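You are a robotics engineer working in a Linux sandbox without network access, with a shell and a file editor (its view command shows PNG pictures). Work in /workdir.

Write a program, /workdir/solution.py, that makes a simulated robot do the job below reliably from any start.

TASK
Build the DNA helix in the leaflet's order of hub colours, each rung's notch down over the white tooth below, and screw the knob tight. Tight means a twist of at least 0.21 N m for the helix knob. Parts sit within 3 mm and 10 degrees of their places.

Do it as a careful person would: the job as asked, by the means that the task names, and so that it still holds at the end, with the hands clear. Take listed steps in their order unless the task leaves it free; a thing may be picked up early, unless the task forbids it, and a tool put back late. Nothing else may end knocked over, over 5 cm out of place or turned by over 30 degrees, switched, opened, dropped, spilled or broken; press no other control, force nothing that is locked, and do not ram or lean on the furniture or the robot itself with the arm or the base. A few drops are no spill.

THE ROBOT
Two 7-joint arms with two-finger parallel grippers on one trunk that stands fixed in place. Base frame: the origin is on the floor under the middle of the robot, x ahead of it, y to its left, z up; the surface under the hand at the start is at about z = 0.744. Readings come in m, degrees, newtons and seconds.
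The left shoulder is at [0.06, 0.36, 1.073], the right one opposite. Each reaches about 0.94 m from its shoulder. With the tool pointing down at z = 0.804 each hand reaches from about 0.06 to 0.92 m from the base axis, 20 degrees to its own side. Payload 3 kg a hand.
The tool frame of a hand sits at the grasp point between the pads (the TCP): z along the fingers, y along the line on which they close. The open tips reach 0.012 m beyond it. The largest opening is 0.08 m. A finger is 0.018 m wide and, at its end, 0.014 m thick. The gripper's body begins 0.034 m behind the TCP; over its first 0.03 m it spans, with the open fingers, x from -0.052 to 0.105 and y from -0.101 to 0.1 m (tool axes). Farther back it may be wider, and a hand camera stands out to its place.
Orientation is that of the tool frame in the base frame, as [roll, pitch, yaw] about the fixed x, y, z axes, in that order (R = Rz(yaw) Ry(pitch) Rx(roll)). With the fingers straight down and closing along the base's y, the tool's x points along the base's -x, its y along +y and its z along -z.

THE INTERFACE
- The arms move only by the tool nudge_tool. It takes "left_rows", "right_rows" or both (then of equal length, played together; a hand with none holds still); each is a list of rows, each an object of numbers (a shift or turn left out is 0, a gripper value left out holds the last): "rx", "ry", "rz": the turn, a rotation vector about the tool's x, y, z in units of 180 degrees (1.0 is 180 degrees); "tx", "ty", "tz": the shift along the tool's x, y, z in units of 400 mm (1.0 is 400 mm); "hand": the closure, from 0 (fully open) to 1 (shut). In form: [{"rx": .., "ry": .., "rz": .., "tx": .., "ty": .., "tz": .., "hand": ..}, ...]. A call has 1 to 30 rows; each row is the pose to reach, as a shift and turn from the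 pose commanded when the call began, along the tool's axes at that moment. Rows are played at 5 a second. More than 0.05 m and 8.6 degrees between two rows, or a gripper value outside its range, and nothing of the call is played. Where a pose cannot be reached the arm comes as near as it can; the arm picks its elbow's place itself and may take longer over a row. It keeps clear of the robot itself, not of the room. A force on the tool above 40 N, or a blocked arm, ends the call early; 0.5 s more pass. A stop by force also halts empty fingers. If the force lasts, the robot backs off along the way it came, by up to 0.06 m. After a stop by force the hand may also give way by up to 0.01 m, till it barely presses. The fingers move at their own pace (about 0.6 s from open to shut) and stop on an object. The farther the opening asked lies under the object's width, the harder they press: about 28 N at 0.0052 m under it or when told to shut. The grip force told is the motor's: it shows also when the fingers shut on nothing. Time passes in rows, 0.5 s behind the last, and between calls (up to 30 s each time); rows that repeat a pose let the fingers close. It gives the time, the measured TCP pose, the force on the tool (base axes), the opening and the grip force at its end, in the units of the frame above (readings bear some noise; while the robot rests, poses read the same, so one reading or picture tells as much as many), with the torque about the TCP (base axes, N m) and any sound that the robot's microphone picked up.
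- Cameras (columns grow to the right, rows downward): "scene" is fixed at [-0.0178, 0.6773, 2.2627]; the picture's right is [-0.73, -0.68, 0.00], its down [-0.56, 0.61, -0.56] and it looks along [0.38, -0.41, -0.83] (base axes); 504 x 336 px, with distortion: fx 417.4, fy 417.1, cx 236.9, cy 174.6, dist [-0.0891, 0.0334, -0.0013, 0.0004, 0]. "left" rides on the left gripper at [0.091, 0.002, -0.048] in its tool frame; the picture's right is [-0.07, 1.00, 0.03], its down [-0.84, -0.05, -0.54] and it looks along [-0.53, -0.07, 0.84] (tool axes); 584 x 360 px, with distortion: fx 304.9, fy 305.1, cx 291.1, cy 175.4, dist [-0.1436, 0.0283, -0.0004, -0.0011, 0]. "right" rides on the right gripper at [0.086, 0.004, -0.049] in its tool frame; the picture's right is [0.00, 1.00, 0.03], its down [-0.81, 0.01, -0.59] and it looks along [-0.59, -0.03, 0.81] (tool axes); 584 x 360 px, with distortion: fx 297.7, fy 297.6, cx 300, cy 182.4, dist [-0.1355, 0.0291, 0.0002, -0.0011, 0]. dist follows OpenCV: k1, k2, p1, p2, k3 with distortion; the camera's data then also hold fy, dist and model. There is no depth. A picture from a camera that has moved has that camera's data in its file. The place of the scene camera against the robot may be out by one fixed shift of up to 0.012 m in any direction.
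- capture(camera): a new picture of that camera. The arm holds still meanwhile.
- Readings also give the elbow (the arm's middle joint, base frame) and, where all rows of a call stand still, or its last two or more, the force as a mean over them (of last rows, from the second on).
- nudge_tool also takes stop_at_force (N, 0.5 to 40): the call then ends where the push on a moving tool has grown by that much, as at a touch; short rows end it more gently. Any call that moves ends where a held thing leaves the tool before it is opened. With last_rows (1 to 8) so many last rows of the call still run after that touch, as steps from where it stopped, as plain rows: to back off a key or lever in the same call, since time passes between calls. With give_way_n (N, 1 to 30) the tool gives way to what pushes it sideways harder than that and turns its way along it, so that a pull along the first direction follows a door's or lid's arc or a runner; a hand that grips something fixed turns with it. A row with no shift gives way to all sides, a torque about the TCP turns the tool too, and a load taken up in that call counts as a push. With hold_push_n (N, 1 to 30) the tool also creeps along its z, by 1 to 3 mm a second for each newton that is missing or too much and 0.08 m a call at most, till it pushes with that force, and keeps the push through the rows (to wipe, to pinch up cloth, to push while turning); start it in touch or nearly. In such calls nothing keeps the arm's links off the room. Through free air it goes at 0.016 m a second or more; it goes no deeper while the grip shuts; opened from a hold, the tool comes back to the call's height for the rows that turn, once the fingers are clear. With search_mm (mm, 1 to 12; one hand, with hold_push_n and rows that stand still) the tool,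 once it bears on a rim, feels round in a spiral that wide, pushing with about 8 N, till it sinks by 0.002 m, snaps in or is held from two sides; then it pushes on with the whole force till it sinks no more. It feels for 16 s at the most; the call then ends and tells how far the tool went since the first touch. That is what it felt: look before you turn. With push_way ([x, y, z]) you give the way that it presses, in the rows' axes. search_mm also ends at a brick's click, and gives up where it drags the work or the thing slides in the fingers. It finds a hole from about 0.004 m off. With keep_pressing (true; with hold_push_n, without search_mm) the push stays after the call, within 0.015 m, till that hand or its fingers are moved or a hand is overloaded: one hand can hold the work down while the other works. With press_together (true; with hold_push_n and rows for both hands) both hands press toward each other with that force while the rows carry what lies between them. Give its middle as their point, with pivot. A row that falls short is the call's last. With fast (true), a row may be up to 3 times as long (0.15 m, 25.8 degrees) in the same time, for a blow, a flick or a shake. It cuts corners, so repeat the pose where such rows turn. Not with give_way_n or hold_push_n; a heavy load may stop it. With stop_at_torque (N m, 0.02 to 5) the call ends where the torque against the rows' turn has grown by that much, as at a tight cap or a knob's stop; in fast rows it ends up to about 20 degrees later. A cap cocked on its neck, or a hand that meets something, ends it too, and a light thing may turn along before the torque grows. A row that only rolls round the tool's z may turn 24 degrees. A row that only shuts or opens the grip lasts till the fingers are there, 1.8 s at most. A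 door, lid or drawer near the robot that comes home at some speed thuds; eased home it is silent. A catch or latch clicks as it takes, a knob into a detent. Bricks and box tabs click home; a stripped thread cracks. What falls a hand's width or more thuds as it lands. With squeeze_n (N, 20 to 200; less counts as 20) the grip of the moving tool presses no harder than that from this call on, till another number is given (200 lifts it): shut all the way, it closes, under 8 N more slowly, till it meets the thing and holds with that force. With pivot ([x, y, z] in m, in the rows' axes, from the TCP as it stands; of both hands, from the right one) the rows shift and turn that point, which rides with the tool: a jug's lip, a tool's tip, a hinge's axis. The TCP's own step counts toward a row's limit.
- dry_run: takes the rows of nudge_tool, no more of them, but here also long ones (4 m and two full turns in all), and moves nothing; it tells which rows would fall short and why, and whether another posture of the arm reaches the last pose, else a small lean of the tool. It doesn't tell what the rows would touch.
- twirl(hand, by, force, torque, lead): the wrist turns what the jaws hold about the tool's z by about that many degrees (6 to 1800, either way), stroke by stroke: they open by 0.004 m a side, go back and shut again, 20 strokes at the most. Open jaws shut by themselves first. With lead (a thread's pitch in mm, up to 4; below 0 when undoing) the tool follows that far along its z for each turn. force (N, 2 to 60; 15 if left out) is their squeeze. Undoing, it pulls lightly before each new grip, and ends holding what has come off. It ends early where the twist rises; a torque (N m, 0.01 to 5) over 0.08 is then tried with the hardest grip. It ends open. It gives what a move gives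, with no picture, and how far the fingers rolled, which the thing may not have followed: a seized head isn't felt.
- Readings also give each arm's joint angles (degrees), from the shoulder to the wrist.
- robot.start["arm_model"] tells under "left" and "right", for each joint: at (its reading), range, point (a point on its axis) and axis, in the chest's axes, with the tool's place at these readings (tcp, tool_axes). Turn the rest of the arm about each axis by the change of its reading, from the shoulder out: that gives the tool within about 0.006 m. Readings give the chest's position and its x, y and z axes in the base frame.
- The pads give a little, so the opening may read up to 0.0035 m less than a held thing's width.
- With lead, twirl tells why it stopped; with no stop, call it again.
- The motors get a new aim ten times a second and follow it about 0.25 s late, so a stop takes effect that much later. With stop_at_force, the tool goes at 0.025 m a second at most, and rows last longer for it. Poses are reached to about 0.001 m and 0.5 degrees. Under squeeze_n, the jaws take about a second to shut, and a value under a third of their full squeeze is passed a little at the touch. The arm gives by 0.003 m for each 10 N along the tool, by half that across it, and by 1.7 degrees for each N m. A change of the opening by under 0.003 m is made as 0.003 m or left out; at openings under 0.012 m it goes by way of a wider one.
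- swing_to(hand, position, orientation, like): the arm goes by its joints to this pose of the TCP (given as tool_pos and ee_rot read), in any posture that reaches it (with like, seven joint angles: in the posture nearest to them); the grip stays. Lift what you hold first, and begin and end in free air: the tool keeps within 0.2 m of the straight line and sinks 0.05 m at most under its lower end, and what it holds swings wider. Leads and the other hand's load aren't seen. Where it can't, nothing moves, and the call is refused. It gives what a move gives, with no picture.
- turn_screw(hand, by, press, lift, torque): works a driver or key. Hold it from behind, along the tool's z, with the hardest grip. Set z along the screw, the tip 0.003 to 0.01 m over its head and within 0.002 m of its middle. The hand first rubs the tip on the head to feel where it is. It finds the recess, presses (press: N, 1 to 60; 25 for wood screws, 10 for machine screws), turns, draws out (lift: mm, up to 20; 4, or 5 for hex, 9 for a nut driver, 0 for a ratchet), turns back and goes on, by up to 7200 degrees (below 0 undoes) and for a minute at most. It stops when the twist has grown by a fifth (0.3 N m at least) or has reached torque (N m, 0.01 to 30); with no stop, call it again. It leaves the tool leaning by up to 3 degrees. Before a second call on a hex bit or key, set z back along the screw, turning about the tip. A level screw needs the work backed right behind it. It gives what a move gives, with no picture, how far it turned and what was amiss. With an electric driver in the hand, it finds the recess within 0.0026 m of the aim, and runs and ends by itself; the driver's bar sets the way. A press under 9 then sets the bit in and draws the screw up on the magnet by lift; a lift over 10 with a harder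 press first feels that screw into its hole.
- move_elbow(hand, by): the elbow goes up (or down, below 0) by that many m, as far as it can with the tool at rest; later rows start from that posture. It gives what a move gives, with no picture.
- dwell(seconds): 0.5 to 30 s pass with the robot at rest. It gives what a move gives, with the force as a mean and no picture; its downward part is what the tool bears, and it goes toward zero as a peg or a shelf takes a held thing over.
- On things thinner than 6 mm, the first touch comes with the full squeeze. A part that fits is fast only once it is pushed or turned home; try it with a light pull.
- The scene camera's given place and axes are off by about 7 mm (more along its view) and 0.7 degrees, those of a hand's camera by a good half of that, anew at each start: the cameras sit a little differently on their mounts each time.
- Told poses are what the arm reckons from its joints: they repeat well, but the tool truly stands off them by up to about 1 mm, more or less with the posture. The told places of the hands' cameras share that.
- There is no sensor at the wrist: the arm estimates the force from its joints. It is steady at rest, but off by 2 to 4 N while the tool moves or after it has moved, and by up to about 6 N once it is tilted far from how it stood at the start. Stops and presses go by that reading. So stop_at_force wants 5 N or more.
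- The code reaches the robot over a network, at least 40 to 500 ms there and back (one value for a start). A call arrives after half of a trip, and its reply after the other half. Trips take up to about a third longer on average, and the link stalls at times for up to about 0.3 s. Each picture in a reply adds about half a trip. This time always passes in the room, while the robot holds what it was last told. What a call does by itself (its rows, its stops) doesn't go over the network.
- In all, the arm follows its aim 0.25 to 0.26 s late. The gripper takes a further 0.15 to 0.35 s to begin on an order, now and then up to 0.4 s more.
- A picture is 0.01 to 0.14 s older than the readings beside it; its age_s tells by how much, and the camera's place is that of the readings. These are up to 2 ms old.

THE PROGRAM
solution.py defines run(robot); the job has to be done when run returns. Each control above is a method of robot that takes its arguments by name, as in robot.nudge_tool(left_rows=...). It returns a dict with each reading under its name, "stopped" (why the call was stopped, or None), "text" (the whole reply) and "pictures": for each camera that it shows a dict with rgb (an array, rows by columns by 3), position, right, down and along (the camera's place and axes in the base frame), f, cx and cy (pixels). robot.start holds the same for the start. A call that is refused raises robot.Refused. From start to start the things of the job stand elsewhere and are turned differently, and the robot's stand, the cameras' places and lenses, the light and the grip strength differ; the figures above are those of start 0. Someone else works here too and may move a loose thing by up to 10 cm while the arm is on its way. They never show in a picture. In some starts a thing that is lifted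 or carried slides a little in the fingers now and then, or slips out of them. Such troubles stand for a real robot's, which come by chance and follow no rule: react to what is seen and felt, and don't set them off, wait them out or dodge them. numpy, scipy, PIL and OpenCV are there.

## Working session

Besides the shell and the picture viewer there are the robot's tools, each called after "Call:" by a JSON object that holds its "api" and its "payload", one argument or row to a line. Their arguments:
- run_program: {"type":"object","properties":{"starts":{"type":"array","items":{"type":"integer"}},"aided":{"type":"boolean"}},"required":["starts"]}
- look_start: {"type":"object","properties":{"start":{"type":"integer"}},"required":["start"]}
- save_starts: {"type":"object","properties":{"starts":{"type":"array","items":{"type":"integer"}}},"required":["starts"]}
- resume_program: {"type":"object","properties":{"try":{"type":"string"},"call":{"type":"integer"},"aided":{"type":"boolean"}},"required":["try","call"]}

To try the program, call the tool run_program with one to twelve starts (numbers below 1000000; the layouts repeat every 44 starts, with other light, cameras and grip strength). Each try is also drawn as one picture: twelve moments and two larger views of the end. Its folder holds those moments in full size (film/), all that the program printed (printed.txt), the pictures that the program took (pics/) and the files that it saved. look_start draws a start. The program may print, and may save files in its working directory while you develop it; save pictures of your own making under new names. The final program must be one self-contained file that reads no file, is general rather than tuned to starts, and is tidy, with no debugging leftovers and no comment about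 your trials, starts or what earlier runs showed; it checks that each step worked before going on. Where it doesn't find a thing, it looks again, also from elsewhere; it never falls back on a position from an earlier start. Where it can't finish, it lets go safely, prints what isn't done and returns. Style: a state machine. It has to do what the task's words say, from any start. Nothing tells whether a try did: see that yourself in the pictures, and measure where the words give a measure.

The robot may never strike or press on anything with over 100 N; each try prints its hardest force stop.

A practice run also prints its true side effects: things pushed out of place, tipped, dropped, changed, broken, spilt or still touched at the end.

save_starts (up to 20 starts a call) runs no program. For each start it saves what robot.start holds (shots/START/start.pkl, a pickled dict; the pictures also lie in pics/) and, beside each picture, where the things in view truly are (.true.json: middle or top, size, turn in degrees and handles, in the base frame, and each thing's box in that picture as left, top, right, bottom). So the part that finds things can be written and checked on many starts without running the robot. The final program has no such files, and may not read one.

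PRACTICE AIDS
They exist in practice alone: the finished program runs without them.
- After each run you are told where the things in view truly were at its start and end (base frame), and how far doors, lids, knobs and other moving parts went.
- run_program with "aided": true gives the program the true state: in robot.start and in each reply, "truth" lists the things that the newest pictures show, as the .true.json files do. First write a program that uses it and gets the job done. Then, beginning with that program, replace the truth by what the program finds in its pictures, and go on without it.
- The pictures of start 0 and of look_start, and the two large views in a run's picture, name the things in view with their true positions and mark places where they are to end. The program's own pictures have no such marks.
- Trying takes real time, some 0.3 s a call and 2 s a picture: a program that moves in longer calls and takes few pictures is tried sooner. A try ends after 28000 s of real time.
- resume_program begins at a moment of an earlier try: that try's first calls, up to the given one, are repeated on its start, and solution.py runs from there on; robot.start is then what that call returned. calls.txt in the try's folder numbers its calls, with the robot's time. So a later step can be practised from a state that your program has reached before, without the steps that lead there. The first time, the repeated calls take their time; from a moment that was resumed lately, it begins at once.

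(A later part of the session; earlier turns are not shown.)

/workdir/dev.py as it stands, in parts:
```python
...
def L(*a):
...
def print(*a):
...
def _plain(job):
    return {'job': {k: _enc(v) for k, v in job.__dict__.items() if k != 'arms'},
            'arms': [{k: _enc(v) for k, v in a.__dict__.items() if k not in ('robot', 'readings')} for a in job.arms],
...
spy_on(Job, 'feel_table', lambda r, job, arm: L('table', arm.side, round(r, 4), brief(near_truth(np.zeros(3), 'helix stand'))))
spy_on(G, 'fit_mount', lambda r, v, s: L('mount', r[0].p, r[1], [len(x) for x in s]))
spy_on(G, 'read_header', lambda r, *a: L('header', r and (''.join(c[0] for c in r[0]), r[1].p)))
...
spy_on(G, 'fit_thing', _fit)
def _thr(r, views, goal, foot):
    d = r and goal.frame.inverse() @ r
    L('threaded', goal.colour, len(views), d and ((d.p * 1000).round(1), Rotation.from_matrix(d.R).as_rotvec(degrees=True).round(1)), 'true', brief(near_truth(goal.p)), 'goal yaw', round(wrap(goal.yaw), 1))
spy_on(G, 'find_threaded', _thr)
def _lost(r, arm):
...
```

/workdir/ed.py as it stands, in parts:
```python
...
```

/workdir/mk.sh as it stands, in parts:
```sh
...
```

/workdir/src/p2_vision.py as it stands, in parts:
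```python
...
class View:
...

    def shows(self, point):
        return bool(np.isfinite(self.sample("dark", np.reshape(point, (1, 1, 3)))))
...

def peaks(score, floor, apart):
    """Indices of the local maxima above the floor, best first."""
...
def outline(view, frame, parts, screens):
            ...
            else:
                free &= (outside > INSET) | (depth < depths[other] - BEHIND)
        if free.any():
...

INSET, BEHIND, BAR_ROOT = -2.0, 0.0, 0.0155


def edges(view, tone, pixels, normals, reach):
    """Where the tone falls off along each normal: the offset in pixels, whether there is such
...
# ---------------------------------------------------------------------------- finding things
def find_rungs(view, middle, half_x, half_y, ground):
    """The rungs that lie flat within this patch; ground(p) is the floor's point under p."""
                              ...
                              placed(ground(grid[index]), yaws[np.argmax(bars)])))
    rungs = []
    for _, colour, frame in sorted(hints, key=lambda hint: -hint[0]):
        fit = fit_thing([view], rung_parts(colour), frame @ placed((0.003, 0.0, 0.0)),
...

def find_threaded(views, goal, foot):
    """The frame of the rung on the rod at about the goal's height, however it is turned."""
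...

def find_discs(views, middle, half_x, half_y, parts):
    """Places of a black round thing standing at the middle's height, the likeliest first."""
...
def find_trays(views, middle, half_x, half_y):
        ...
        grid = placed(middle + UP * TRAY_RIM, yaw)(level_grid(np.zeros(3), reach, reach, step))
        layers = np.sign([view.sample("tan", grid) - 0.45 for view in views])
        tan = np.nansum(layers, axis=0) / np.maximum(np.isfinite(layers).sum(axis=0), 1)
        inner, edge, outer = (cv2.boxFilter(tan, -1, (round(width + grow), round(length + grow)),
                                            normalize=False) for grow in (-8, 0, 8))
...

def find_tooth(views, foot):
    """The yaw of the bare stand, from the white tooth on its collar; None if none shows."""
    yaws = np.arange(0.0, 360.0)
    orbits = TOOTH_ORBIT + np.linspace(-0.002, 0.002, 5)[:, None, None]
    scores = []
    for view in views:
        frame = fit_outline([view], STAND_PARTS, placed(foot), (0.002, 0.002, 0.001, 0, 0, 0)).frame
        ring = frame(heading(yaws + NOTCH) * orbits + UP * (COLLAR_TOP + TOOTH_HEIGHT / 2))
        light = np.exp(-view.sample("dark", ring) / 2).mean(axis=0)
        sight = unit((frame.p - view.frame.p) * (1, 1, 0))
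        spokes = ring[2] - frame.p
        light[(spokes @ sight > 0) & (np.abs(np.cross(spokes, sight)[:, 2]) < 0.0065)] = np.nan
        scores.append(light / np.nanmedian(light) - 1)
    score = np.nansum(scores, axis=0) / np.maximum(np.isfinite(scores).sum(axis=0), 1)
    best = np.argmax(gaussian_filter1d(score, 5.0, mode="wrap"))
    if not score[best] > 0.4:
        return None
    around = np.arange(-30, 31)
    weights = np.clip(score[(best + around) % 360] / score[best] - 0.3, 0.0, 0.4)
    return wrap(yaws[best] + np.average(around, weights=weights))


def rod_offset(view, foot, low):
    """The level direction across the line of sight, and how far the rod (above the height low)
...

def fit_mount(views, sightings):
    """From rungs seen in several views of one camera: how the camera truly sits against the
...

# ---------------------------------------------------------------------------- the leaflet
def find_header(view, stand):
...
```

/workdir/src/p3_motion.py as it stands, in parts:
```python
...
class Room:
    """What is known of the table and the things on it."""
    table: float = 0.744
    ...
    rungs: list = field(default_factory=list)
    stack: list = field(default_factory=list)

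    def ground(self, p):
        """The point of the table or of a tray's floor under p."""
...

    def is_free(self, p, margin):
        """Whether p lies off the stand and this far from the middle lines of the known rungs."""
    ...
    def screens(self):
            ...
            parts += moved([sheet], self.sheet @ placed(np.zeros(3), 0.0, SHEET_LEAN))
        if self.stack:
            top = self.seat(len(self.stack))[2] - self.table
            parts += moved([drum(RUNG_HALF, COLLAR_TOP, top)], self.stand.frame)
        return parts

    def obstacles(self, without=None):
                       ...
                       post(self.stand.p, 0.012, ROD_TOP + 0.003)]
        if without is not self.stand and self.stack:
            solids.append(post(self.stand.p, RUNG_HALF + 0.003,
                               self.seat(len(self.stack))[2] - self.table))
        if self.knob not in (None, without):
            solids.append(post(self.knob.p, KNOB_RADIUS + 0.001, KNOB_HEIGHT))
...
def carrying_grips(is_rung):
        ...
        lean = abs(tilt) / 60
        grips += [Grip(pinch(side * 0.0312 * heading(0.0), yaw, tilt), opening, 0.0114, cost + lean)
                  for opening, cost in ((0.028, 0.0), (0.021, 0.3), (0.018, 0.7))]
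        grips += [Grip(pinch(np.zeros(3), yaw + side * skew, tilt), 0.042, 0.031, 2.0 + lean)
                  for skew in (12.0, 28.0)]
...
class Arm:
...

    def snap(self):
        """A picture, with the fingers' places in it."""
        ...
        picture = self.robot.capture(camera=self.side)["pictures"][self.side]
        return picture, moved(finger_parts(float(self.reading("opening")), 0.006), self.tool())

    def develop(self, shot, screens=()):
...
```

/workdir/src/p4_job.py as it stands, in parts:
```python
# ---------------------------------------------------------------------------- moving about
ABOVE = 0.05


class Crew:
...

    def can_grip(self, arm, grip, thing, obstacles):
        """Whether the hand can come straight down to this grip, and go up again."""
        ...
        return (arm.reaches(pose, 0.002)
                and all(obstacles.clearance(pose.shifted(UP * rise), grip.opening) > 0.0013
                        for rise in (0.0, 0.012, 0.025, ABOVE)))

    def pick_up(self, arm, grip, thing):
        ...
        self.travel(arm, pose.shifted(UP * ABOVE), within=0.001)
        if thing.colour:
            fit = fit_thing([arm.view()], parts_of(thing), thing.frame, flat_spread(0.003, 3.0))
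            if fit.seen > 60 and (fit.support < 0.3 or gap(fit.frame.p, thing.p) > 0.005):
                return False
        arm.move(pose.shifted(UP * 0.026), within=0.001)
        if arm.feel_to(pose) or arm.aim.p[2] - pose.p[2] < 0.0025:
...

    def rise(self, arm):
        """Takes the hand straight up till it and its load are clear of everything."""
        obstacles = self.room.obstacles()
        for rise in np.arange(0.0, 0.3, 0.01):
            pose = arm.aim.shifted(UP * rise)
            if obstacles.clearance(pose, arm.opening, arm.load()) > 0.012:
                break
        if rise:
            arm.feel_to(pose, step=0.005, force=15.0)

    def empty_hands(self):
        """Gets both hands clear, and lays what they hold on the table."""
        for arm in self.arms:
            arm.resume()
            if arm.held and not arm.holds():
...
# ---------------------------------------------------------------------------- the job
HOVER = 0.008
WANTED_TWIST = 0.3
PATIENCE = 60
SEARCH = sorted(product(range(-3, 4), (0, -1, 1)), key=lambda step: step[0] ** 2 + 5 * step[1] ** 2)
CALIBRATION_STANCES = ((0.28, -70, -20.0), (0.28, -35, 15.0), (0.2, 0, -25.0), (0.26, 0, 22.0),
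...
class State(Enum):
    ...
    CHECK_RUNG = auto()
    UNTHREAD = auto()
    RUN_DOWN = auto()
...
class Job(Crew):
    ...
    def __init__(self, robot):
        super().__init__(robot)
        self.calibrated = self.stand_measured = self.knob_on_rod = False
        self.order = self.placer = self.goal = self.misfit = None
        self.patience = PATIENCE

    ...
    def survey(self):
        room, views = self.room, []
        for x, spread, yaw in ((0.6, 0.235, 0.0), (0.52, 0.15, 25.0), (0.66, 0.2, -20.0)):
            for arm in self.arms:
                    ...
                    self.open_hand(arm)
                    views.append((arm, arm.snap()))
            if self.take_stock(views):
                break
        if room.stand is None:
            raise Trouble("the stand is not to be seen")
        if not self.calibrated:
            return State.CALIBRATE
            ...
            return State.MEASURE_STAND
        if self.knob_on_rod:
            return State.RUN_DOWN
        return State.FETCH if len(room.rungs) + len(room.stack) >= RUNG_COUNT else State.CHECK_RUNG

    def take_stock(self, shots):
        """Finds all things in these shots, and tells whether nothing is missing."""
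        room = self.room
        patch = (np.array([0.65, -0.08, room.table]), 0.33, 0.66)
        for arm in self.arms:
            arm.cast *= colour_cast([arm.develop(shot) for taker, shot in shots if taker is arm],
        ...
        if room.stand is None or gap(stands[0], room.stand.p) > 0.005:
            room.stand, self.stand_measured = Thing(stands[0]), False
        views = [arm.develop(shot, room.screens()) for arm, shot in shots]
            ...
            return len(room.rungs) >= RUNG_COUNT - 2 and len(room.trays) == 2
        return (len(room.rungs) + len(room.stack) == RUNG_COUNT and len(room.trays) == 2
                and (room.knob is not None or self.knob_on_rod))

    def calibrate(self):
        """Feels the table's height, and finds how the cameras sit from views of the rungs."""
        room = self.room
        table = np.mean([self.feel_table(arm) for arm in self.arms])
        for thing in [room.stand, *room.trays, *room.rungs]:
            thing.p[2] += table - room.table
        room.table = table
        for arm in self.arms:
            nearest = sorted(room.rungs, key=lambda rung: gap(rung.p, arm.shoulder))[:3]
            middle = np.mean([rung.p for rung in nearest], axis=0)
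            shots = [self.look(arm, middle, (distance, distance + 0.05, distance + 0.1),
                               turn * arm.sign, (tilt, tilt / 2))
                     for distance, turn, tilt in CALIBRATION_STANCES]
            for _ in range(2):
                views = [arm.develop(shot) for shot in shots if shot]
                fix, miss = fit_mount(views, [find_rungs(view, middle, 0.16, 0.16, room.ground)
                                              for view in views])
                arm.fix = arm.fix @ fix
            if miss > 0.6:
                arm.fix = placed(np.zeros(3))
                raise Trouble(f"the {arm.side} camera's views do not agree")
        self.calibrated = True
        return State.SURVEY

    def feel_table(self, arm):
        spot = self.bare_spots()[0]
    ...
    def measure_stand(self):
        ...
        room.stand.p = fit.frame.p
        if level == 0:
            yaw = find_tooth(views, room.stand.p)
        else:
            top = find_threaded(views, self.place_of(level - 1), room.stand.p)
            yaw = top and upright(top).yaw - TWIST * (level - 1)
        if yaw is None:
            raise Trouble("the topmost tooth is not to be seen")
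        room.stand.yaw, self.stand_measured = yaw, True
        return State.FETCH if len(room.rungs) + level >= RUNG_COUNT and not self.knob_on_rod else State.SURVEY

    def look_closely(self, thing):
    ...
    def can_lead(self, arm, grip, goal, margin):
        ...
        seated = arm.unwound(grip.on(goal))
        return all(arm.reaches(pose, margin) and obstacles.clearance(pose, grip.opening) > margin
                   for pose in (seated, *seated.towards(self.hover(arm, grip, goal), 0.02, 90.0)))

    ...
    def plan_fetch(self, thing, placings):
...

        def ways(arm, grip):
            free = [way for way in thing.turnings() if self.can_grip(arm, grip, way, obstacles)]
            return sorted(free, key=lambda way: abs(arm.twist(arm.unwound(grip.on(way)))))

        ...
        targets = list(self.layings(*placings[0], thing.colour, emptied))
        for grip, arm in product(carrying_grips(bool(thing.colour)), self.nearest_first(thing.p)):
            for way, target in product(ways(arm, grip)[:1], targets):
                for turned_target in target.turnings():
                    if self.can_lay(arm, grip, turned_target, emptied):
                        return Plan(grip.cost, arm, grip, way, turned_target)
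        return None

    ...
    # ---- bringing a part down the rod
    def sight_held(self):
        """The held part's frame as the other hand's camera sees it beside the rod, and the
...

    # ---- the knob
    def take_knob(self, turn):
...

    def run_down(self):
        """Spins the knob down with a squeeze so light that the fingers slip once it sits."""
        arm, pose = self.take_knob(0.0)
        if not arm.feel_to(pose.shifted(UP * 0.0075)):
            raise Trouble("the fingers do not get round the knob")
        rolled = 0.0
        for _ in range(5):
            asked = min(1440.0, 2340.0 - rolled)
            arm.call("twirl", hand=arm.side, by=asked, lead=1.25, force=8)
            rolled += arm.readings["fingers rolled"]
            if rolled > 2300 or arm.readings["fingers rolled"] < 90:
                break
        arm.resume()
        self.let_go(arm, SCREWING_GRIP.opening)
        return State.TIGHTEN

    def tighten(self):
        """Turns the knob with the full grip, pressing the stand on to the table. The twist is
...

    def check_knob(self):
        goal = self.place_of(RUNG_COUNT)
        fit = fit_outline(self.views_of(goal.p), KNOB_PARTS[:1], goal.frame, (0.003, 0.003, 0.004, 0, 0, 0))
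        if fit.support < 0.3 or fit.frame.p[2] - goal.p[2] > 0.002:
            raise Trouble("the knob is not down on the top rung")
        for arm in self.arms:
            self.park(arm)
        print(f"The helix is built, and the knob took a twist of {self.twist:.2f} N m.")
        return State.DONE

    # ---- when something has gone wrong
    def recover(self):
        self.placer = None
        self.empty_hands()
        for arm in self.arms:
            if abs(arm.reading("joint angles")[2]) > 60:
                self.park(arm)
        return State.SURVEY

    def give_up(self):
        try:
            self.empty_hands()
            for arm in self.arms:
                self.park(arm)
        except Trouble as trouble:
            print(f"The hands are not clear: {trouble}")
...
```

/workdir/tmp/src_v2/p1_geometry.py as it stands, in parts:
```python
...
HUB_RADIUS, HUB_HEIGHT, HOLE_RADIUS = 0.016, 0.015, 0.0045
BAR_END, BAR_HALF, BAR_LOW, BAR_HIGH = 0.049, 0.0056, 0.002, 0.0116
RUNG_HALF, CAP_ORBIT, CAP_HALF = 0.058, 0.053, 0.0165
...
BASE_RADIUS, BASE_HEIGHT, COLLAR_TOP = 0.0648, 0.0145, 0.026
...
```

```bash
cd /workdir && python - <<'E'
from ed import *
sub(P1,'BAR_END, BAR_HALF, BAR_LOW, BAR_HIGH = 0.049,','BAR_ROOT, BAR_END, BAR_HALF, BAR_LOW, BAR_HIGH = 0.0155, 0.049,')
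sub(P2,'''INSET, BEHIND, BAR_ROOT = -2.0, 0.0, 0.0155


''','')
sub(P2,'(outside > INSET) | (depth < depths[other] - BEHIND)','(outside > -2.0) | (depth < depths[other])')
sub(P2,'''    def shows(self, point):''','''    def paint(self, colour, points):
        """From 0 to 1, how surely each point shows in this colour."""
        return np.clip((self.sample(colour, points) - 0.4) / 0.2, 0.0, 1.0)

    def shows(self, point):''')
cut(P2,'def find_rungs(','    rungs = []\n','''YAWS = np.arange(0.0, 360.0, 4.0)


def bar_match(views, hub, colour):
    """For each of the YAWS, from 0 to 1, how well a rung's two bars show around this point."""
    spokes = heading(YAWS)[:, None] * np.linspace(0.021, 0.044, 8)[:, None]
    own, other = (mean_seen(np.hstack([view.paint(tone, hub + side * spokes) for view in views]).T, 8)
                  for tone, side in ((colour, -1), (PARTNER[colour], 1)))
    return gaussian_filter1d(np.sqrt(own * other), 1.5, mode="wrap")


def find_rungs(view, middle, half_x, half_y, ground):
    """The rungs that lie flat within this patch; ground(p) is the floor's point under p."""
    grid = level_grid(middle + UP * BAR_HIGH, half_x, half_y, 0.002)
    disc = cv2.getStructuringElement(cv2.MORPH_ELLIPSE, (15, 15)).astype(np.float32)
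    hints = []
    for colour in HUE:
        filled = cv2.filter2D(np.nan_to_num(view.paint(colour, grid)), -1, disc / disc.sum())
        for index in peaks(cv2.GaussianBlur(filled, (0, 0), 1.0), 0.55, 9):
            bars = bar_match([view], grid[index], colour)
            if bars.max() > 0.35:
                hints.append((bars.max() + filled[index], colour,
                              placed(ground(grid[index]), YAWS[np.argmax(bars)])))
''')
sub(P2,'''def peaks(score''','''def mean_seen(layers, least=1):
    """The mean of the layers without what is hidden, made up with zeros to this many."""
    return np.nansum(layers, axis=0) / np.maximum(np.isfinite(layers).sum(axis=0), least)


def peaks(score''')
sub(P2,'''        layers = np.sign([view.sample("tan", grid) - 0.45 for view in views])
        tan = np.nansum(layers, axis=0) / np.maximum(np.isfinite(layers).sum(axis=0), 1)
''','''        tan = mean_seen(np.sign([view.sample("tan", grid) - 0.45 for view in views]))
''')
cut(P2,'def find_threaded(','def find_discs(','''def fit_threaded(views, rung, foot):
    """The fit of a rung on the rod, which may be down at its place or up on the tooth."""
    rod = moved([drum(ROD_RADIUS, rung.p[2] - foot[2] + HUB_HEIGHT, ROD_TOP)], placed(foot))
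    fits = [fit_outline(views, parts_of(rung), placed(rung.p + UP * lift, rung.yaw),
                        (0.0004, 0.0004, 0.003, 1.5, 1.5, 3.0), rod) for lift in (0.0, 0.0035)]
    return max(fits, key=lambda fit: fit.support)


def find_threaded(views, goal, foot):
    """The rung of the goal's colour that is on the rod at about its height, however turned."""
    bars = bar_match(views, goal.p + UP * BAR_HIGH, goal.colour)
    top = goal.p + UP * HUB_HEIGHT + 0.011 * heading(YAWS)[None]
    hub = mean_seen(np.ravel([view.paint(goal.colour, top) for view in views]))
    fit = fit_threaded(views, replace(goal, yaw=YAWS[np.argmax(bars)]), foot)
    if bars.max() > 0.45 and hub > 0.5 and fit.support > 0.3:
        return upright(fit.frame, goal.colour)
    return None


''')
cut(P2,'def find_tooth(','def rod_offset(','''def find_tooth(views, foot):
    """The yaw of the bare stand, from the white tooth on its collar; None if none stands out."""
    yaws = np.arange(0.0, 360.0)
    orbits = TOOTH_ORBIT + np.linspace(-0.002, 0.002, 5)[:, None, None]
    scores = []
    for view in views:
        frame = fit_outline([view], STAND_PARTS, placed(foot), (0.002, 0.002, 0.001, 0, 0, 0)).frame
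        ring = frame(heading(yaws + NOTCH) * orbits + UP * (COLLAR_TOP + TOOTH_HEIGHT / 2))
        light = gaussian_filter1d(-view.sample("dark", ring).mean(axis=0) / 2, 5.0, mode="wrap")
        sight = unit((frame.p - view.frame.p) * (1, 1, 0))
        spokes = ring[2] - frame.p
        light[(spokes @ sight > 0) & (np.abs(np.cross(spokes, sight)[:, 2]) < 0.006)] = np.nan
        beside = np.fmax(np.roll(light, 30), np.roll(light, -30))
        scores.append(light - beside)
    score = gaussian_filter1d(mean_seen(scores, 2), 3.0, mode="wrap")
    best = np.argmax(score)
    rival = score[np.abs(wrap(yaws - yaws[best])) > 30].max()
    return wrap(yaws[best]) if score[best] > max(0.08, 2.5 * rival) else None


''')
cut(P2,'def fit_mount(','# ---------------------------------------------------------------------------- the leaflet','''def fit_mounts(sightings):
    """From (camera number, view, rung) for many views: how each of the two cameras truly sits
    against the place that its views assume. None if the views are too few or disagree."""
    hubs, rows = [], []
    for camera, view, rung in sightings:
        same = [number for number, hub in enumerate(hubs)
                if hub.colour == rung.colour and gap(hub.p, rung.p) < 0.025]
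        if not same:
            hubs.append(rung)
        rows.append((camera, view, same[0] if same else len(hubs) - 1,
                     view.project(rung.p + UP * HUB_HEIGHT)))
    if min(sum(row[0] == camera for row in rows) for camera in (0, 1)) < 10:
        return None
    tops = np.array([hub.p for hub in hubs]) + UP * HUB_HEIGHT

    def fixes(guess):
        return [nudged(placed(np.zeros(3)), change * np.repeat((0.003, 0.3), 3))
                for change in guess[:12].reshape(2, 6)]

    def misses(guess):
        places = tops + 0.01 * guess[13:].reshape(-1, 2) @ np.eye(2, 3) + UP * 0.001 * guess[12]
        fix = fixes(guess)
        return np.concatenate([view.project(places[number], view.frame @ fix[camera]) - pixel
                               for camera, view, number, pixel in rows])

    guess = np.zeros(13 + 2 * len(hubs))
    for loss in ("soft_l1", "cauchy"):
        guess = least_squares(lambda guess: np.append(misses(guess) / 0.5, guess[:13]),
                              guess, loss=loss).x
    return fixes(guess) if np.median(np.abs(misses(guess))) < 0.7 else None


''')
sub(P3,'''        grips += [Grip(pinch(side * 0.0312 * heading(0.0), yaw, tilt), opening, 0.0114, cost + lean)
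                  for opening, cost in ((0.028, 0.0), (0.021, 0.3), (0.018, 0.7))]
''','''        for opening, aside, cost in ((0.028, 0, 0.0), (0.021, 0, 0.3), (0.018, 0, 0.7),
                                     (0.018, 0.001, 0.9), (0.018, -0.001, 0.9)):
            spot = np.array([side * 0.0312, aside, 0.0])
            grips.append(Grip(pinch(spot, yaw, tilt), opening, 0.0114, cost + lean))
''')
sub(P4,'def can_grip(self, arm, grip, thing, obstacles):','def can_grip(self, arm, grip, thing, obstacles, margin=MARGINS[0]):')
sub(P4,'grip.opening) > 0.0013\n','grip.opening) > margin\n')
sub(P4,'ABOVE = 0.05\n','ABOVE = 0.05\nMARGINS = (0.0013, 0.0003, -0.001)\n')
sub(P4,'''        if thing.colour:
            fit = fit_thing([arm.view()], parts_of(thing), thing.frame, flat_spread(0.003, 3.0))
            if fit.seen > 60 and (fit.support < 0.3 or gap(fit.frame.p, thing.p) > 0.005):
                return False
''','''        fit = fit_thing([arm.view()], parts_of(thing), thing.frame, flat_spread(0.003, 3.0))
        if fit.seen > 40 and (fit.support < 0.25 or gap(fit.frame.p, thing.p) > 0.005):
            return False
''')
cut(P4,'    def rise(self','    def empty_hands','''    def rise(self, arm):
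        """Takes the hand straight up till it and its load are clear of everything. A load that
        has caught on something is let down again and left there."""
        obstacles, start = self.room.obstacles(), arm.aim
        for rise in np.arange(0.0, 0.3, 0.01):
            pose = start.shifted(UP * rise)
            if obstacles.clearance(pose, arm.opening, arm.load()) > 0.012:
                break
        free = arm.feel_to(pose, step=0.005) and arm.reading("wrist_force")[2] > -9.0
        if arm.held and not free:
            arm.feel_to(start)
            self.let_go(arm, arm.grip.opening)

''')
cut(P4,'    def calibrate(self','    def feel_table','''    def calibrate(self):
        """Feels the table's height, and finds how the cameras sit from views of the rungs."""
        room, shots = self.room, list(self.survey_shots)
        table = self.feel_table(self.nearest_first(room.stand.p)[0])
        for thing in [room.stand, *room.trays, *room.rungs]:
            thing.p[2] += table - room.table
        room.table = table
        for arm in self.arms:
            nearest = sorted(room.rungs, key=lambda rung: gap(rung.p, arm.shoulder))[:3]
            middle = np.mean([rung.p for rung in nearest], axis=0)
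            shots += [(arm, self.look(arm, middle, (distance, distance + 0.05, distance + 0.1),
                                      turn * arm.sign, (tilt, tilt / 2)))
                      for distance, turn, tilt in CALIBRATION_STANCES]
        for _ in range(2):
            views = [(self.arms.index(arm), arm.develop(shot)) for arm, shot in shots if shot]
            fixes = fit_mounts([(camera, view, rung) for camera, view in views
                                for rung in find_rungs(view, *room.patch(), room.ground)])
            if fixes is None:
                raise Trouble("the cameras' views do not agree")
            for arm, fix in zip(self.arms, fixes):
                arm.fix = arm.fix @ fix
        self.calibrated = True
        return State.SURVEY

''')
sub(P3,'''    def ground(self, p):''','''    def patch(self):
        """The middle and the half sizes of the part of the table that the arms can reach."""
        return np.array([0.65, -0.08, self.table]), 0.33, 0.66

    def ground(self, p):''')
sub(P4,'''        room = self.room
        patch = (np.array([0.65, -0.08, room.table]), 0.33, 0.66)
''','''        room, patch = self.room, self.room.patch()
''')
sub(P4,'room, views = self.room, []\n        for x, spread','room, self.survey_shots = self.room, []\n        for x, spread')
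sub(P4,'''                    views.append((arm, arm.snap()))
            if self.take_stock(views):
                break
        if room.stand is None:
            raise Trouble("the stand is not to be seen")
''','''                    self.survey_shots.append((arm, arm.snap()))
            if self.take_stock(self.survey_shots):
                break
        if room.stand is None or not room.rungs + room.stack:
            raise Trouble("the kit is not to be seen")
''')
sub(P4,'''        if self.knob_on_rod:
            return State.RUN_DOWN
        return State.FETCH if len(room.rungs) + len(room.stack) >= RUNG_COUNT else State.CHECK_RUNG
''','''        return self.go_on()

    def go_on(self):
        """A part that is not on the table may be on the rod."""
        room = self.room
        if len(room.rungs) + len(room.stack) < RUNG_COUNT:
            return State.CHECK_RUNG
        return State.CHECK_KNOB if len(room.stack) == RUNG_COUNT and not room.knob else State.FETCH
''')
sub(P4,'''            yaw = top and upright(top).yaw - TWIST * (level - 1)''','''            yaw = top and top.yaw - TWIST * (level - 1)''')
sub(P4,'''        if level == 0:
            yaw = find_tooth(views, room.stand.p)
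        else:''','''        if level == RUNG_COUNT or self.stand_yaw_known and self.go_on() is State.CHECK_RUNG:
            yaw = room.stand.yaw
        elif level == 0:
            yaw = find_tooth(views, room.stand.p)
        else:''')
sub(P4,'''        room.stand.yaw, self.stand_measured = yaw, True
        return State.FETCH if len(room.rungs) + level >= RUNG_COUNT and not self.knob_on_rod else State.SURVEY
''','''        room.stand.yaw = yaw
        self.stand_measured = self.stand_yaw_known = True
        return self.go_on()
''')
sub(P4,'room.stand, self.stand_measured = Thing(stands[0]), False','room.stand = Thing(stands[0], room.stand.yaw if room.stand else 0.0)\n            self.stand_measured = False')
sub(P4,'''        for grip, arm in product(carrying_grips(bool(thing.colour)), self.nearest_first(thing.p)):
            for way, target in product(ways(arm, grip)[:1], targets):
                for turned_target in target.turnings():
                    if self.can_lay(arm, grip, turned_target, emptied):
                        return Plan(grip.cost, arm, grip, way, turned_target)
''','''        for margin, grip, arm in product(MARGINS, carrying_grips(bool(thing.colour)),
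                                         self.nearest_first(thing.p)):
            for way, target in product(ways(arm, grip, margin)[:1], targets):
                for turned_target in target.turnings():
                    if self.can_lay(arm, grip, turned_target, emptied):
                        return Plan(grip.cost + 10 * MARGINS.index(margin), arm, grip, way,
                                    turned_target)
''')
sub(P4,'''        def ways(arm, grip):
            free = [way for way in thing.turnings() if self.can_grip(arm, grip, way, obstacles)]
''','''        def ways(arm, grip, margin=MARGINS[0]):
            free = [way for way in thing.turnings()
                    if self.can_grip(arm, grip, way, obstacles, margin)]
''')
cut(P4,'    def sight_held(self','    # ---- the knob','''    def sight_rod(self, view):
        """The level direction across this view, and how far the rod shows off its place."""
        room = self.room
        across, offset = rod_offset(view, room.stand.p, self.goal.p[2] - room.table + 0.006)
        if offset is None:
            self.stand_measured = False
            raise Trouble("the rod is not where it was")
        return across, offset

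    def sight_held(self, view):
        """The held part's place in the other hand's view, if it sits in the fingers as it should."""
        placer = self.placer
        self.check_hold(placer)
        expected = placer.held_frame()
        fit = fit_thing([view], parts_of(placer.held), expected,
                        (0.004, 0.0002, 0.003, 0.3, 4.0, 0.3), placer.fingers(0.001))
        slide = expected.inverse() @ fit.frame
        if fit.support < 0.35 or np.abs(slide.p).max() > 0.004 or slide.R[2, 2] < np.cos(0.09):
            raise Trouble(f"the {placer.held.name} has slid in the fingers")
        return fit.frame.p

    def align(self):
        """Brings the held part over the rod, going by both hands' cameras."""
        placer, watcher, goal = self.placer, self.other(self.placer), self.goal
        hover = self.hover(placer, placer.grip, goal)
        self.travel(placer, hover.shifted(UP * 0.02))
        placer.move(hover, step=0.01, within=0.001)
        self.check_hold(placer)
        self.travel(watcher, self.watch_post(placer, placer.grip, goal)[1])
        shot = watcher.snap()
        held = self.sight_held(watcher.develop(shot))
        side, side_offset = self.sight_rod(watcher.develop(shot, placer.fingers(0.001)))
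        load = moved(parts_of(placer.held), placer.held_frame())
        front, front_offset = self.sight_rod(placer.view(load))
        rod = goal.p + np.linalg.solve(np.array([side, front, UP]), (side_offset, front_offset, 0))
        self.entry = hover.shifted(TRUST * (rod - held) * (1, 1, 0))
        return State.THREAD

    def thread(self):
        """Feels for the rod's tip with the held part, leads the part down, and lets go."""
        placer, goal, entry = self.placer, self.goal, self.entry
        for step in SEARCH:
            over = entry.shifted(turned(entry.yaw) @ (*step, 0.0) * 0.0025)
            placer.move(placer.aim.at_height(entry.p[2]), over, step=0.005)
            if placer.feel_to(over.shifted(-UP * (HOVER + 0.007)), step=0.0012, force=6.0):
                break
        else:
            self.stand_measured = False
            raise Trouble(f"the {goal.name} did not go on to the rod")
        print("on at", step)
        self.sight_held(self.other(placer).view())
        if goal.colour:
            sink = goal.p[2] - placer.held_frame().p[2]
            seated = replace(placer.aim, p=placer.tool().p + UP * sink)
            if sink < -0.008:
                placer.feel_to(seated.shifted(UP * 0.008), step=0.005)
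            placer.feel_to(seated, step=0.001, force=6.0)
            self.led_home = placer.holds() and placer.miss(seated) < 0.002
        placer.spread(placer.grip.opening)
        placer.held = placer.grip = None
        placer.move(placer.aim.backed_off(0.075), step=0.012)
        return State.CHECK_RUNG if goal.colour else State.CHECK_KNOB

    def check_rung(self):
        """Makes sure that the newest rung sits down over the tooth. One glance will do for a
        rung that was led all the way on to another one."""
        room, goal = self.room, self.place_of(len(self.room.stack))
        glance, self.led_home, rung = self.led_home and room.stack, False, None
        if glance:
            self.open_hand(self.placer)
            fit = fit_threaded([self.placer.view()], goal, room.stand.p)
            if fit.support > 0.4 and fit.seen > 40 and fit.frame.p[2] - goal.p[2] < PROUD:
                rung = goal
        room.rod_taken = True
        rung = rung or find_threaded(self.views_of(goal.p), goal, room.stand.p)
        if rung is None:
            room.rod_taken = False
            print(f"The {goal.name} is not on the rod.")
            return State.FETCH
        turn = wrap(rung.yaw - goal.yaw)
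        if rung.p[2] - goal.p[2] > PROUD or abs(turn) > 12.0:
            self.misfit = rung
            return State.RESEAT
        room.stand.yaw += turn - np.clip(turn, -2.0, 2.0)
        room.stack.append(goal)
        room.rod_taken = False
        self.patience = PATIENCE
        return State.FETCH

    def views_of(self, target):
        """Views of a point on the rod's axis from several sides."""
        shots = [(arm, self.look(arm, target, (0.2, 0.23, 0.26, 0.3), turn * arm.sign, tilts))
                 for arm in self.arms
                 for turn, tilts in ((40.0, (10, 20, 0)), (-15.0, (0, 10, 20)), (-70.0, (10, 20, 0)))]
        views = [arm.develop(shot) for arm, shot in shots if shot]
        if not views:
            raise Trouble("no camera gets a view of the stand")
        return views

    def reseat(self):
        """Turns a rung that rides on the tooth to and fro, with the fingers loosely round its
        bar, for its notch to find the tooth. Lifting it would jam it on the rod."""
        rung, goal = self.misfit, self.place_of(len(self.room.stack))
        print(f"The {rung.name} is not down over the tooth.")
        turn = wrap(goal.yaw - rung.yaw)
        turns = [np.clip(turn, -40.0, 40.0)] if abs(turn) > 40 else [turn + 12, turn - 12, turn + 3]
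        ways = [rung]
        for yaw in rung.yaw + np.array(turns):
            steps = int(abs(yaw - ways[-1].yaw) / 1.5) + 2
            ways += [replace(rung, yaw=yaw) for yaw in np.linspace(ways[-1].yaw, yaw, steps)]
        for arm, grip in product(self.nearest_first(rung.p), THREADING_GRIPS):
            poses = [arm.unwound(grip.on(way)) for way in ways]
            if all(self.can_lead(arm, grip, way, 0.002) for way in ways[::4]):
                self.park(self.other(arm))
                arm.spread(grip.opening)
                self.travel(arm, poses[0].backed_off(0.075), within=0.001)
                if arm.feel_to(poses[0]):
                    arm.spread(0.016)
                    arm.play(poses, stop_at_force=12.0)
                    arm.spread(grip.opening)
                arm.move(arm.aim.backed_off(0.075), step=0.012)
                self.patience -= 8
                return State.CHECK_RUNG
        raise Trouble(f"no hand gets at the {rung.name}")

''')
sub(P4,'    UNTHREAD = auto()','    RESEAT = auto()')
sub(P4,'HOVER = 0.008\n','HOVER = 0.008\nPROUD = 0.0017\nTRUST = 0.7\n')
sub(P4,'''        self.calibrated = self.stand_measured = self.knob_on_rod = False
        self.order = self.placer = self.goal = self.misfit = None
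''','''        self.calibrated = self.stand_measured = self.stand_yaw_known = self.led_home = False
        self.order = self.placer = self.goal = self.entry = self.misfit = None
        self.survey_shots = []
        self.knob_gap = self.twist = 0.0
''')
sub(P4,'(room.knob is not None or self.knob_on_rod))','(room.knob is not None or room.rod_taken))')
sub(P4,'''return (len(room.rungs) + len(room.stack) == RUNG_COUNT and len(room.trays) == 2
                and (room.knob is not None or room.rod_taken))''','''parts = len(room.rungs) + len(room.stack) + bool(room.knob) + room.rod_taken
        return parts == RUNG_COUNT + 1 and len(room.trays) == 2''')
sub(P3,'''    stack: list = field(default_factory=list)
''','''    stack: list = field(default_factory=list)
    rod_taken: bool = False
''')
sub(P3,'''    """What is known of the table and the things on it."""''','''    """What is known of the table and the things on it. The stack holds the rungs that are set;
    rod_taken says that one more part is, or may be, on the rod."""''')
sub(P3,'''        if self.stack:
            top = self.seat(len(self.stack))[2] - self.table
            parts += moved([drum(RUNG_HALF, COLLAR_TOP, top)], self.stand.frame)
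''','''        if self.stack or self.rod_taken:
            parts += moved([drum(RUNG_HALF, COLLAR_TOP, self.stack_top())], self.stand.frame)
''')
sub(P3,'''    def is_free(self''','''    def stack_top(self):
        return COLLAR_TOP + HUB_HEIGHT * len(self.stack) + 0.025 * self.rod_taken

    def is_free(self''')
sub(P3,'''        if without is not self.stand and self.stack:
            solids.append(post(self.stand.p, RUNG_HALF + 0.003,
                               self.seat(len(self.stack))[2] - self.table))
''','''        if without is not self.stand and (self.stack or self.rod_taken):
            solids.append(post(self.stand.p, RUNG_HALF + 0.003, self.stack_top()))
''')
sub(P3,'''        return picture, moved(finger_parts(float(self.reading("opening")), 0.006), self.tool())
''','''        return picture, self.fingers(0.006)
''')
sub(P3,'''    def snap(self):''','''    def fingers(self, margin):
        return moved(finger_parts(float(self.reading("opening")), margin), self.tool())

    def snap(self):''')
cut(P4,'    def check_knob(self','    # ---- when something','''    def check_knob(self):
        """Sees how far the knob stands over the top rung, and what it still needs."""
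        room, goal = self.room, self.place_of(RUNG_COUNT)
        room.rod_taken = True
        shots = [(arm, self.look(arm, goal.p, (0.22, 0.26, 0.3), turn, (35.0, 27.0, 20.0)))
                 for arm, turn in product(self.arms, (-25.0, 25.0))]
        views = [arm.develop(shot) for arm, shot in shots if shot]
        fit = max((fit_outline(views, KNOB_PARTS, placed(goal.p + UP * lift),
                               (0.002, 0.002, 0.003, 0, 0, 0)) for lift in (0.0, 0.004, 0.008, 0.012)),
                  key=lambda fit: fit.support)
        print("knob", fit.support, fit.seen, fit.frame.p - goal.p)
        if fit.support < 0.3:
            room.rod_taken = False
            raise Trouble("the knob is not on the rod")
        self.knob_gap = fit.frame.p[2] - goal.p[2]
        if self.knob_gap > PROUD:
            return State.RUN_DOWN
        if self.twist < WANTED_TWIST:
            return State.TIGHTEN
        for arm in self.arms:
            self.park(arm)
        print(f"The helix is built, and the knob took a twist of {self.twist:.2f} N m.")
        return State.DONE

''')
cut(P4,'    def run_down(self','    def tighten(self','''    def run_down(self):
        """Spins the knob down with a squeeze so light that the fingers slip once it sits."""
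        arm, pose = self.take_knob(0.0)
        if not arm.feel_to(pose.shifted(UP * self.knob_gap)):
            raise Trouble("the fingers do not get round the knob")
        left = 360.0 * self.knob_gap / PITCH
        while left > 45.0:
            arm.call("twirl", hand=arm.side, by=min(left, 1440.0), lead=1000 * PITCH, force=8)
            left -= max(arm.readings["fingers rolled"], 360.0)
        arm.resume()
        self.let_go(arm, SCREWING_GRIP.opening)
        return State.TIGHTEN

''')
sub(P1,'ROD_RADIUS, ROD_TOP = 0.004, 0.191','ROD_RADIUS, ROD_TOP, PITCH = 0.004, 0.191, 0.00125')
cut(P4,'    def recover(self','    def give_up','''    def recover(self):
        self.empty_hands()
        for arm in self.arms:
            self.park(arm)
        return State.SURVEY

''')
s=open('dev.py').read()
s=s.replace("spy_on(G, 'fit_mount', lambda r, v, s: L('mount', r[0].p, r[1], [len(x) for x in s]))","spy_on(G, 'fit_mounts', lambda r, s: L('mount', r and [f.p for f in r], Counter(x[0] for x in s)))")
s=s.replace("""def _thr(r, views, goal, foot):
    d = r and goal.frame.inverse() @ r
    L('threaded', goal.colour, len(views),""","""spy_on(G, 'find_threaded', lambda r, v, g, f: L('found_threaded', r, bar_match(v, g.p + UP * BAR_HIGH, g.colour).max()))
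def _thr(r, views, goal, foot):
    d = goal.frame.inverse() @ r.frame
    L('threaded', goal.colour, len(views), round(r.support, 2), r.seen,""").replace("spy_on(G, 'find_threaded', _thr)","spy_on(G, 'fit_threaded', _thr)")
s=s.replace("if k != 'arms'}","if k not in ('arms', 'survey_shots')}")
open('dev.py','w').write(s)
E
cat > tmp/x_front.py <<'E'
def _stop(self):
    R = self.room; out = []
    for level, colour in enumerate([*self.order, '']):
        if not self.placings(self.place_of(level)): out.append(f'NOPLACE{level}')
    for th in [*R.rungs, R.knob]:
        if th is None: out.append('NOKNOB'); continue
        plan = self.plan_fetch(th, self.placings(self.place_of(0 if th.colour else 10)))
        out.append('NONE' if plan is None else round(plan.cost, 1))
    t = near_truth(np.zeros(3), 'helix stand'); k = near_truth(np.zeros(3), 'helix knob')
    print('RESULT tooth', round(wrap(R.stand.yaw - t['yaw']), 1), 'stand', ((R.stand.p - t['centre']) * 1000)[:2].round(1), 'knob', R.knob and round(gap(R.knob.p, k['centre']) * 1000), *out)
    return State.DONE
Job.fetch = _stop
PATIENCE = 14
E
./mk.sh dev; sed -n '/def take_stock/,/def calibrate/p' src/p4_job.py | tail -8
```

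```text
2006 solution.py
            if room.knob is None and near and room.is_free(place, 0.025):
                room.knob = Thing(room.ground(place))
        if not self.calibrated:
            return len(room.rungs) >= RUNG_COUNT - 2 and len(room.trays) == 2
        parts = len(room.rungs) + len(room.stack) + bool(room.knob) + room.rod_taken
        return parts == RUNG_COUNT + 1 and len(room.trays) == 2

    def calibrate(self):
```

Call:
{"api": "run_program", "payload": {
  "starts": [2,3,24,25],
  "aided": true
}}

```text
start 2: the program ran to its end; ended at 1875 s after 1024 calls; force stops 0; side effects: none; picture: runs/021_start2/film.png
truly, at the start (base frame, m): helix stand middle [0.649, -0.043, 0.835], turned 25.0 degrees; helix rung middle [0.711, -0.216, 0.753], turned 108.0 degrees; helix rung middle [0.789, -0.219, 0.753], turned 125.0 degrees; helix rung middle [0.741, -0.359, 0.753], turned 97.0 degrees; helix rung middle [0.858, -0.206, 0.753], turned -67.0 degrees; helix rung middle [0.776, 0.193, 0.753], turned 112.0 degrees; helix rung middle [0.8, -0.372, 0.753], turned 97.0 degrees; helix rung middle [0.63, 0.142, 0.753], turned -71.0 degrees; helix rung middle [0.663, 0.302, 0.753], turned -58.0 degrees; helix rung middle [0.591, 0.29, 0.753], turned -67.0 degrees; helix rung middle [0.695, 0.175, 0.753], turned -57.0 degrees; helix knob middle [0.866, -0.299, 0.754], turned 7.0 degrees; left rung tray middle [0.679, 0.221, 0.748], turned -71.0 degrees
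truly, at the end (base frame, m): helix stand middle [0.585, -0.045, 0.835], turned 26.0 degrees; helix rung middle [0.584, -0.045, 0.85], turned -156.0 degrees; helix rung middle [0.584, -0.044, 0.88], turned -84.0 degrees; helix rung middle [0.585, -0.045, 0.805], turned 96.0 degrees; helix rung middle [0.584, -0.045, 0.91], turned -12.0 degrees; helix rung middle [0.584, -0.045, 0.835], turned 168.0 degrees; helix rung middle [0.584, -0.044, 0.895], turned -45.0 degrees; helix rung middle [0.584, -0.045, 0.865], turned -125.0 degrees; helix rung middle [0.584, -0.045, 0.79], turned 60.0 degrees; helix rung middle [0.585, -0.044, 0.775], turned 24.0 degrees; helix rung middle [0.585, -0.044, 0.82], turned 133.0 degrees; helix knob middle [0.585, -0.045, 0.926], turned -60.0 degrees
[84] The leaflet's order: red, blue, green, yellow, yellow, red, green, blue, red, yellow
[120] MEASURE_STAND: the stand is not where it was
[193] on at (0, 0)
[279] on at (0, 0)
[323] on at (-1, 0)
[450] THREAD: the yellow rung did not go on to the rod
[534] on at (0, 0)
[582] on at (-1, 0)
[622] on at (0, 0)
[659] on at (0, 0)
[677] FETCH: the right arm was stopped: stopped in row 12 (right hand): the arm was blocked (forearm on something outside); the commanded pose is now the measured one
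[725] on at (0, 0)
[770] on at (0, 0)
[857] on at (0, 0)
[924] on at (0, 0)
[948] knob 0.8787878787878788 231 [-0.0003 -0.0001  0.0077]
[1023] knob 0.8377192982456141 228 [-0.0003  0.0022 -0.0001]
[1024] The helix is built, and the knob took a twist of 0.38 N m.
calls 1024 clock 1875.1

start 3: the program ran to its end; ended at 1990 s after 1201 calls; force stops 0; side effects: none; picture: runs/021_start3/film.png
truly, at the start (base frame, m): helix stand middle [0.746, 0.053, 0.838], turned -11.0 degrees; helix rung middle [0.772, 0.43, 0.756], turned -120.0 degrees; helix rung middle [0.772, -0.268, 0.756], turned -63.0 degrees; helix rung middle [0.667, 0.402, 0.756], turned 98.0 degrees; helix rung middle [0.729, -0.121, 0.756], turned 129.0 degrees; helix rung middle [0.801, -0.114, 0.756], turned -76.0 degrees; helix rung middle [0.819, 0.309, 0.756], turned -82.0 degrees; helix rung middle [0.691, 0.263, 0.756], turned -100.0 degrees; helix rung middle [0.86, -0.072, 0.756], turned -84.0 degrees; helix rung middle [0.831, -0.245, 0.756], turned -68.0 degrees; helix rung middle [0.752, 0.285, 0.756], turned 92.0 degrees; helix knob middle [0.889, -0.2, 0.757], turned -85.0 degrees; left rung tray middle [0.733, 0.348, 0.75], turned -78.0 degrees; right rung tray middle [0.811, -0.174, 0.75], turned -78.0 degrees
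truly, at the end (base frame, m): helix stand middle [0.695, 0.069, 0.838], turned -14.0 degrees; helix rung middle [0.695, 0.069, 0.853], turned 166.0 degrees; helix rung middle [0.695, 0.069, 0.793], turned 20.0 degrees; helix rung middle [0.696, 0.069, 0.868], turned -159.0 degrees; helix rung middle [0.695, 0.07, 0.823], turned 94.0 degrees; helix rung middle [0.695, 0.069, 0.838], turned 130.0 degrees; helix rung middle [0.695, 0.07, 0.898], turned -87.0 degrees; helix rung middle [0.695, 0.069, 0.808], turned 58.0 degrees; helix rung middle [0.695, 0.069, 0.883], turned -122.0 degrees; helix rung middle [0.695, 0.069, 0.778], turned -13.0 degrees; helix rung middle [0.695, 0.069, 0.913], turned -51.0 degrees; helix knob middle [0.695, 0.069, 0.929], turned -171.0 degrees
[86] The leaflet's order: red, blue, green, yellow, yellow, red, green, blue, red, yellow
[166] on at (0, 0)
[200] The red rung is not down over the tooth.
[291] on at (0, 0)
[377] on at (0, 0)
[414] on at (0, 0)
[474] on at (0, 0)
[509] on at (0, 0)
[568] on at (0, 0)
[645] on at (0, 0)
[686] on at (0, 0)
[746] on at (0, 0)
[808] on at (0, 0)
[835] knob 0.7841409691629956 227 [-0.0006  0.0007  0.0075]
[986] knob 0.11555555555555555 225 [-0.0003  0.0013  0.0074]
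[986] CHECK_KNOB: the knob is not on the rod
[1033] FETCH: the knob is not where it was
[1061] FETCH: the knob is not where it was
[1086] FETCH: the knob is not where it was
[1114] FETCH: the knob is not where it was
[1142] FETCH: the knob is not where it was
[1169] FETCH: the knob is not where it was
[1197] FETCH: the knob is not where it was
[1201] Not done: 0 rungs are still to be set, and the knob is not tight.
calls 1201 clock 1990.2

start 24: the program ran to its end; ended at 1532 s after 973 calls; force stops 0; side effects: none; picture: runs/021_start24/film.png
truly, at the start (base frame, m): helix stand middle [0.689, -0.273, 0.835], turned -48.0 degrees; helix rung middle [0.786, -0.068, 0.753], turned -85.0 degrees; helix rung middle [0.599, -0.434, 0.753], turned -92.0 degrees; helix rung middle [0.677, -0.447, 0.753], turned -91.0 degrees; helix rung middle [0.642, -0.577, 0.753], turned -99.0 degrees; helix rung middle [0.72, -0.054, 0.753], turned -103.0 degrees; helix rung middle [0.849, -0.085, 0.753], turned -94.0 degrees; helix rung middle [0.57, -0.578, 0.753], turned 74.0 degrees; helix rung middle [0.897, 0.091, 0.753], turned 156.0 degrees; helix rung middle [0.772, 0.072, 0.753], turned 74.0 degrees; helix rung middle [0.745, -0.485, 0.753], turned -103.0 degrees; helix knob middle [0.796, -0.584, 0.75], turned 114.0 degrees; right rung tray middle [0.664, -0.521, 0.748], turned -100.0 degrees
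truly, at the end (base frame, m): helix stand middle [0.689, -0.273, 0.835], turned -48.0 degrees; helix rung middle [0.689, -0.273, 0.775], turned -48.0 degrees; helix rung middle [0.688, -0.273, 0.79], turned -12.0 degrees; helix rung middle [0.689, -0.273, 0.805], turned 24.0 degrees; helix rung middle [0.689, -0.273, 0.82], turned 60.0 degrees; helix rung middle [0.689, -0.273, 0.91], turned -84.0 degrees; helix rung middle [0.689, -0.273, 0.895], turned -119.0 degrees; helix rung middle [0.689, -0.273, 0.865], turned 168.0 degrees; helix rung middle [0.689, -0.274, 0.88], turned -156.0 degrees; helix rung middle [0.689, -0.273, 0.85], turned 132.0 degrees; helix rung middle [0.689, -0.273, 0.835], turned 94.0 degrees; helix knob middle [0.796, -0.584, 0.75], turned 114.0 degrees; right rung tray middle [0.664, -0.521, 0.748], turned -100.0 degrees
[97] The leaflet's order: red, blue, green, yellow, yellow, red, green, blue, red, yellow
[191] on at (0, 0)
[269] on at (0, 0)
[325] on at (0, 0)
[361] on at (0, 0)
[417] on at (0, 0)
[453] on at (0, 0)
[514] on at (0, 0)
[573] on at (0, 0)
[632] on at (0, 0)
[670] on at (-1, 0)
[687] FETCH: the knob is not where it was
[708] FETCH: the knob is not where it was
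[733] FETCH: the knob is not where it was
[755] FETCH: the knob is not where it was
[777] FETCH: the knob is not where it was
[834] knob 0.2247191011235955 267 [-0.0015 -0.0011  0.0028]
[834] CHECK_KNOB: the knob is not on the rod
[889] knob 0.21235521235521235 259 [0.0004 0.0008 0.0005]
[889] CHECK_KNOB: the knob is not on the rod
[944] knob 0.21052631578947367 266 [-0.0018 -0.0014  0.0025]
[944] CHECK_KNOB: the knob is not on the rod
[970] FETCH: the knob is not where it was
[973] Not done: 0 rungs are still to be set, and the knob is not tight.
calls 973 clock 1532.0

start 25: the program ran to its end; ended at 1748 s after 887 calls; force stops 0; side effects: none; picture: runs/021_start25/film.png
truly, at the start (base frame, m): helix stand middle [0.683, -0.043, 0.844], turned 119.0 degrees; helix rung middle [0.783, -0.184, 0.762], turned 102.0 degrees; helix rung middle [0.701, -0.193, 0.762], turned 111.0 degrees; helix rung middle [0.844, -0.33, 0.762], turned 122.0 degrees; helix rung middle [0.775, -0.331, 0.762], turned 134.0 degrees; helix rung middle [0.727, 0.317, 0.762], turned -132.0 degrees; helix rung middle [0.734, 0.169, 0.762], turned -67.0 degrees; helix rung middle [0.793, 0.182, 0.762], turned -75.0 degrees; helix rung middle [0.842, -0.128, 0.762], turned -67.0 degrees; helix rung middle [0.643, 0.147, 0.762], turned -78.0 degrees; helix rung middle [0.648, 0.319, 0.762], turned -125.0 degrees; helix knob middle [0.911, -0.275, 0.763], turned 30.0 degrees; right rung tray middle [0.808, -0.245, 0.757], turned -67.0 degrees; left rung tray middle [0.717, 0.24, 0.757], turned -85.0 degrees
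truly, at the end (base frame, m): helix stand middle [0.684, -0.043, 0.844], turned 119.0 degrees; helix rung middle [0.684, -0.043, 0.904], turned 52.0 degrees; helix rung middle [0.684, -0.043, 0.799], turned 160.0 degrees; helix rung middle [0.684, -0.043, 0.874], turned -20.0 degrees; helix rung middle [0.684, -0.043, 0.919], turned 89.0 degrees; helix rung middle [0.684, -0.043, 0.844], turned -92.0 degrees; helix rung middle [0.684, -0.043, 0.859], turned -56.0 degrees; helix rung middle [0.684, -0.043, 0.814], turned -164.0 degrees; helix rung middle [0.684, -0.043, 0.889], turned 16.0 degrees; helix rung middle [0.684, -0.043, 0.784], turned 124.0 degrees; helix rung middle [0.684, -0.043, 0.829], turned -128.0 degrees; helix knob middle [0.684, -0.043, 0.935], turned 38.0 degrees; right rung tray middle [0.807, -0.244, 0.757], turned -66.0 degrees; left rung tray middle [0.716, 0.24, 0.757], turned -85.0 degrees; helix leaflet middle [0.988, 0.144, 0.881], turned -74.0 degrees
[87] The leaflet's order: red, blue, green, yellow, yellow, red, green, blue, red, yellow
[173] on at (0, 0)
[254] on at (0, 0)
[314] on at (0, 0)
[383] on at (0, 0)
[443] on at (0, 0)
[487] on at (0, 0)
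[568] on at (0, 0)
[626] on at (0, 0)
[684] on at (0, 0)
[746] on at (0, 0)
[824] on at (-1, 0)
[851] knob 0.8620689655172413 232 [-0.0002  0.      0.0074]
[865] TIGHTEN: no free way for the right hand
[867] RECOVER: no free way back for the right hand
[869] RECOVER: no free way back for the right hand
[871] RECOVER: no free way back for the right hand
[873] RECOVER: no free way back for the right hand
[875] RECOVER: no free way back for the right hand
[877] RECOVER: no free way back for the right hand
[879] RECOVER: no free way back for the right hand
[881] RECOVER: no free way back for the right hand
[883] RECOVER: no free way back for the right hand
[885] RECOVER: no free way back for the right hand
[887] The hands are not clear: no free way back for the right hand
[887] Not done: 0 rungs are still to be set, and the knob is not tight.
calls 887 clock 1748.1
```

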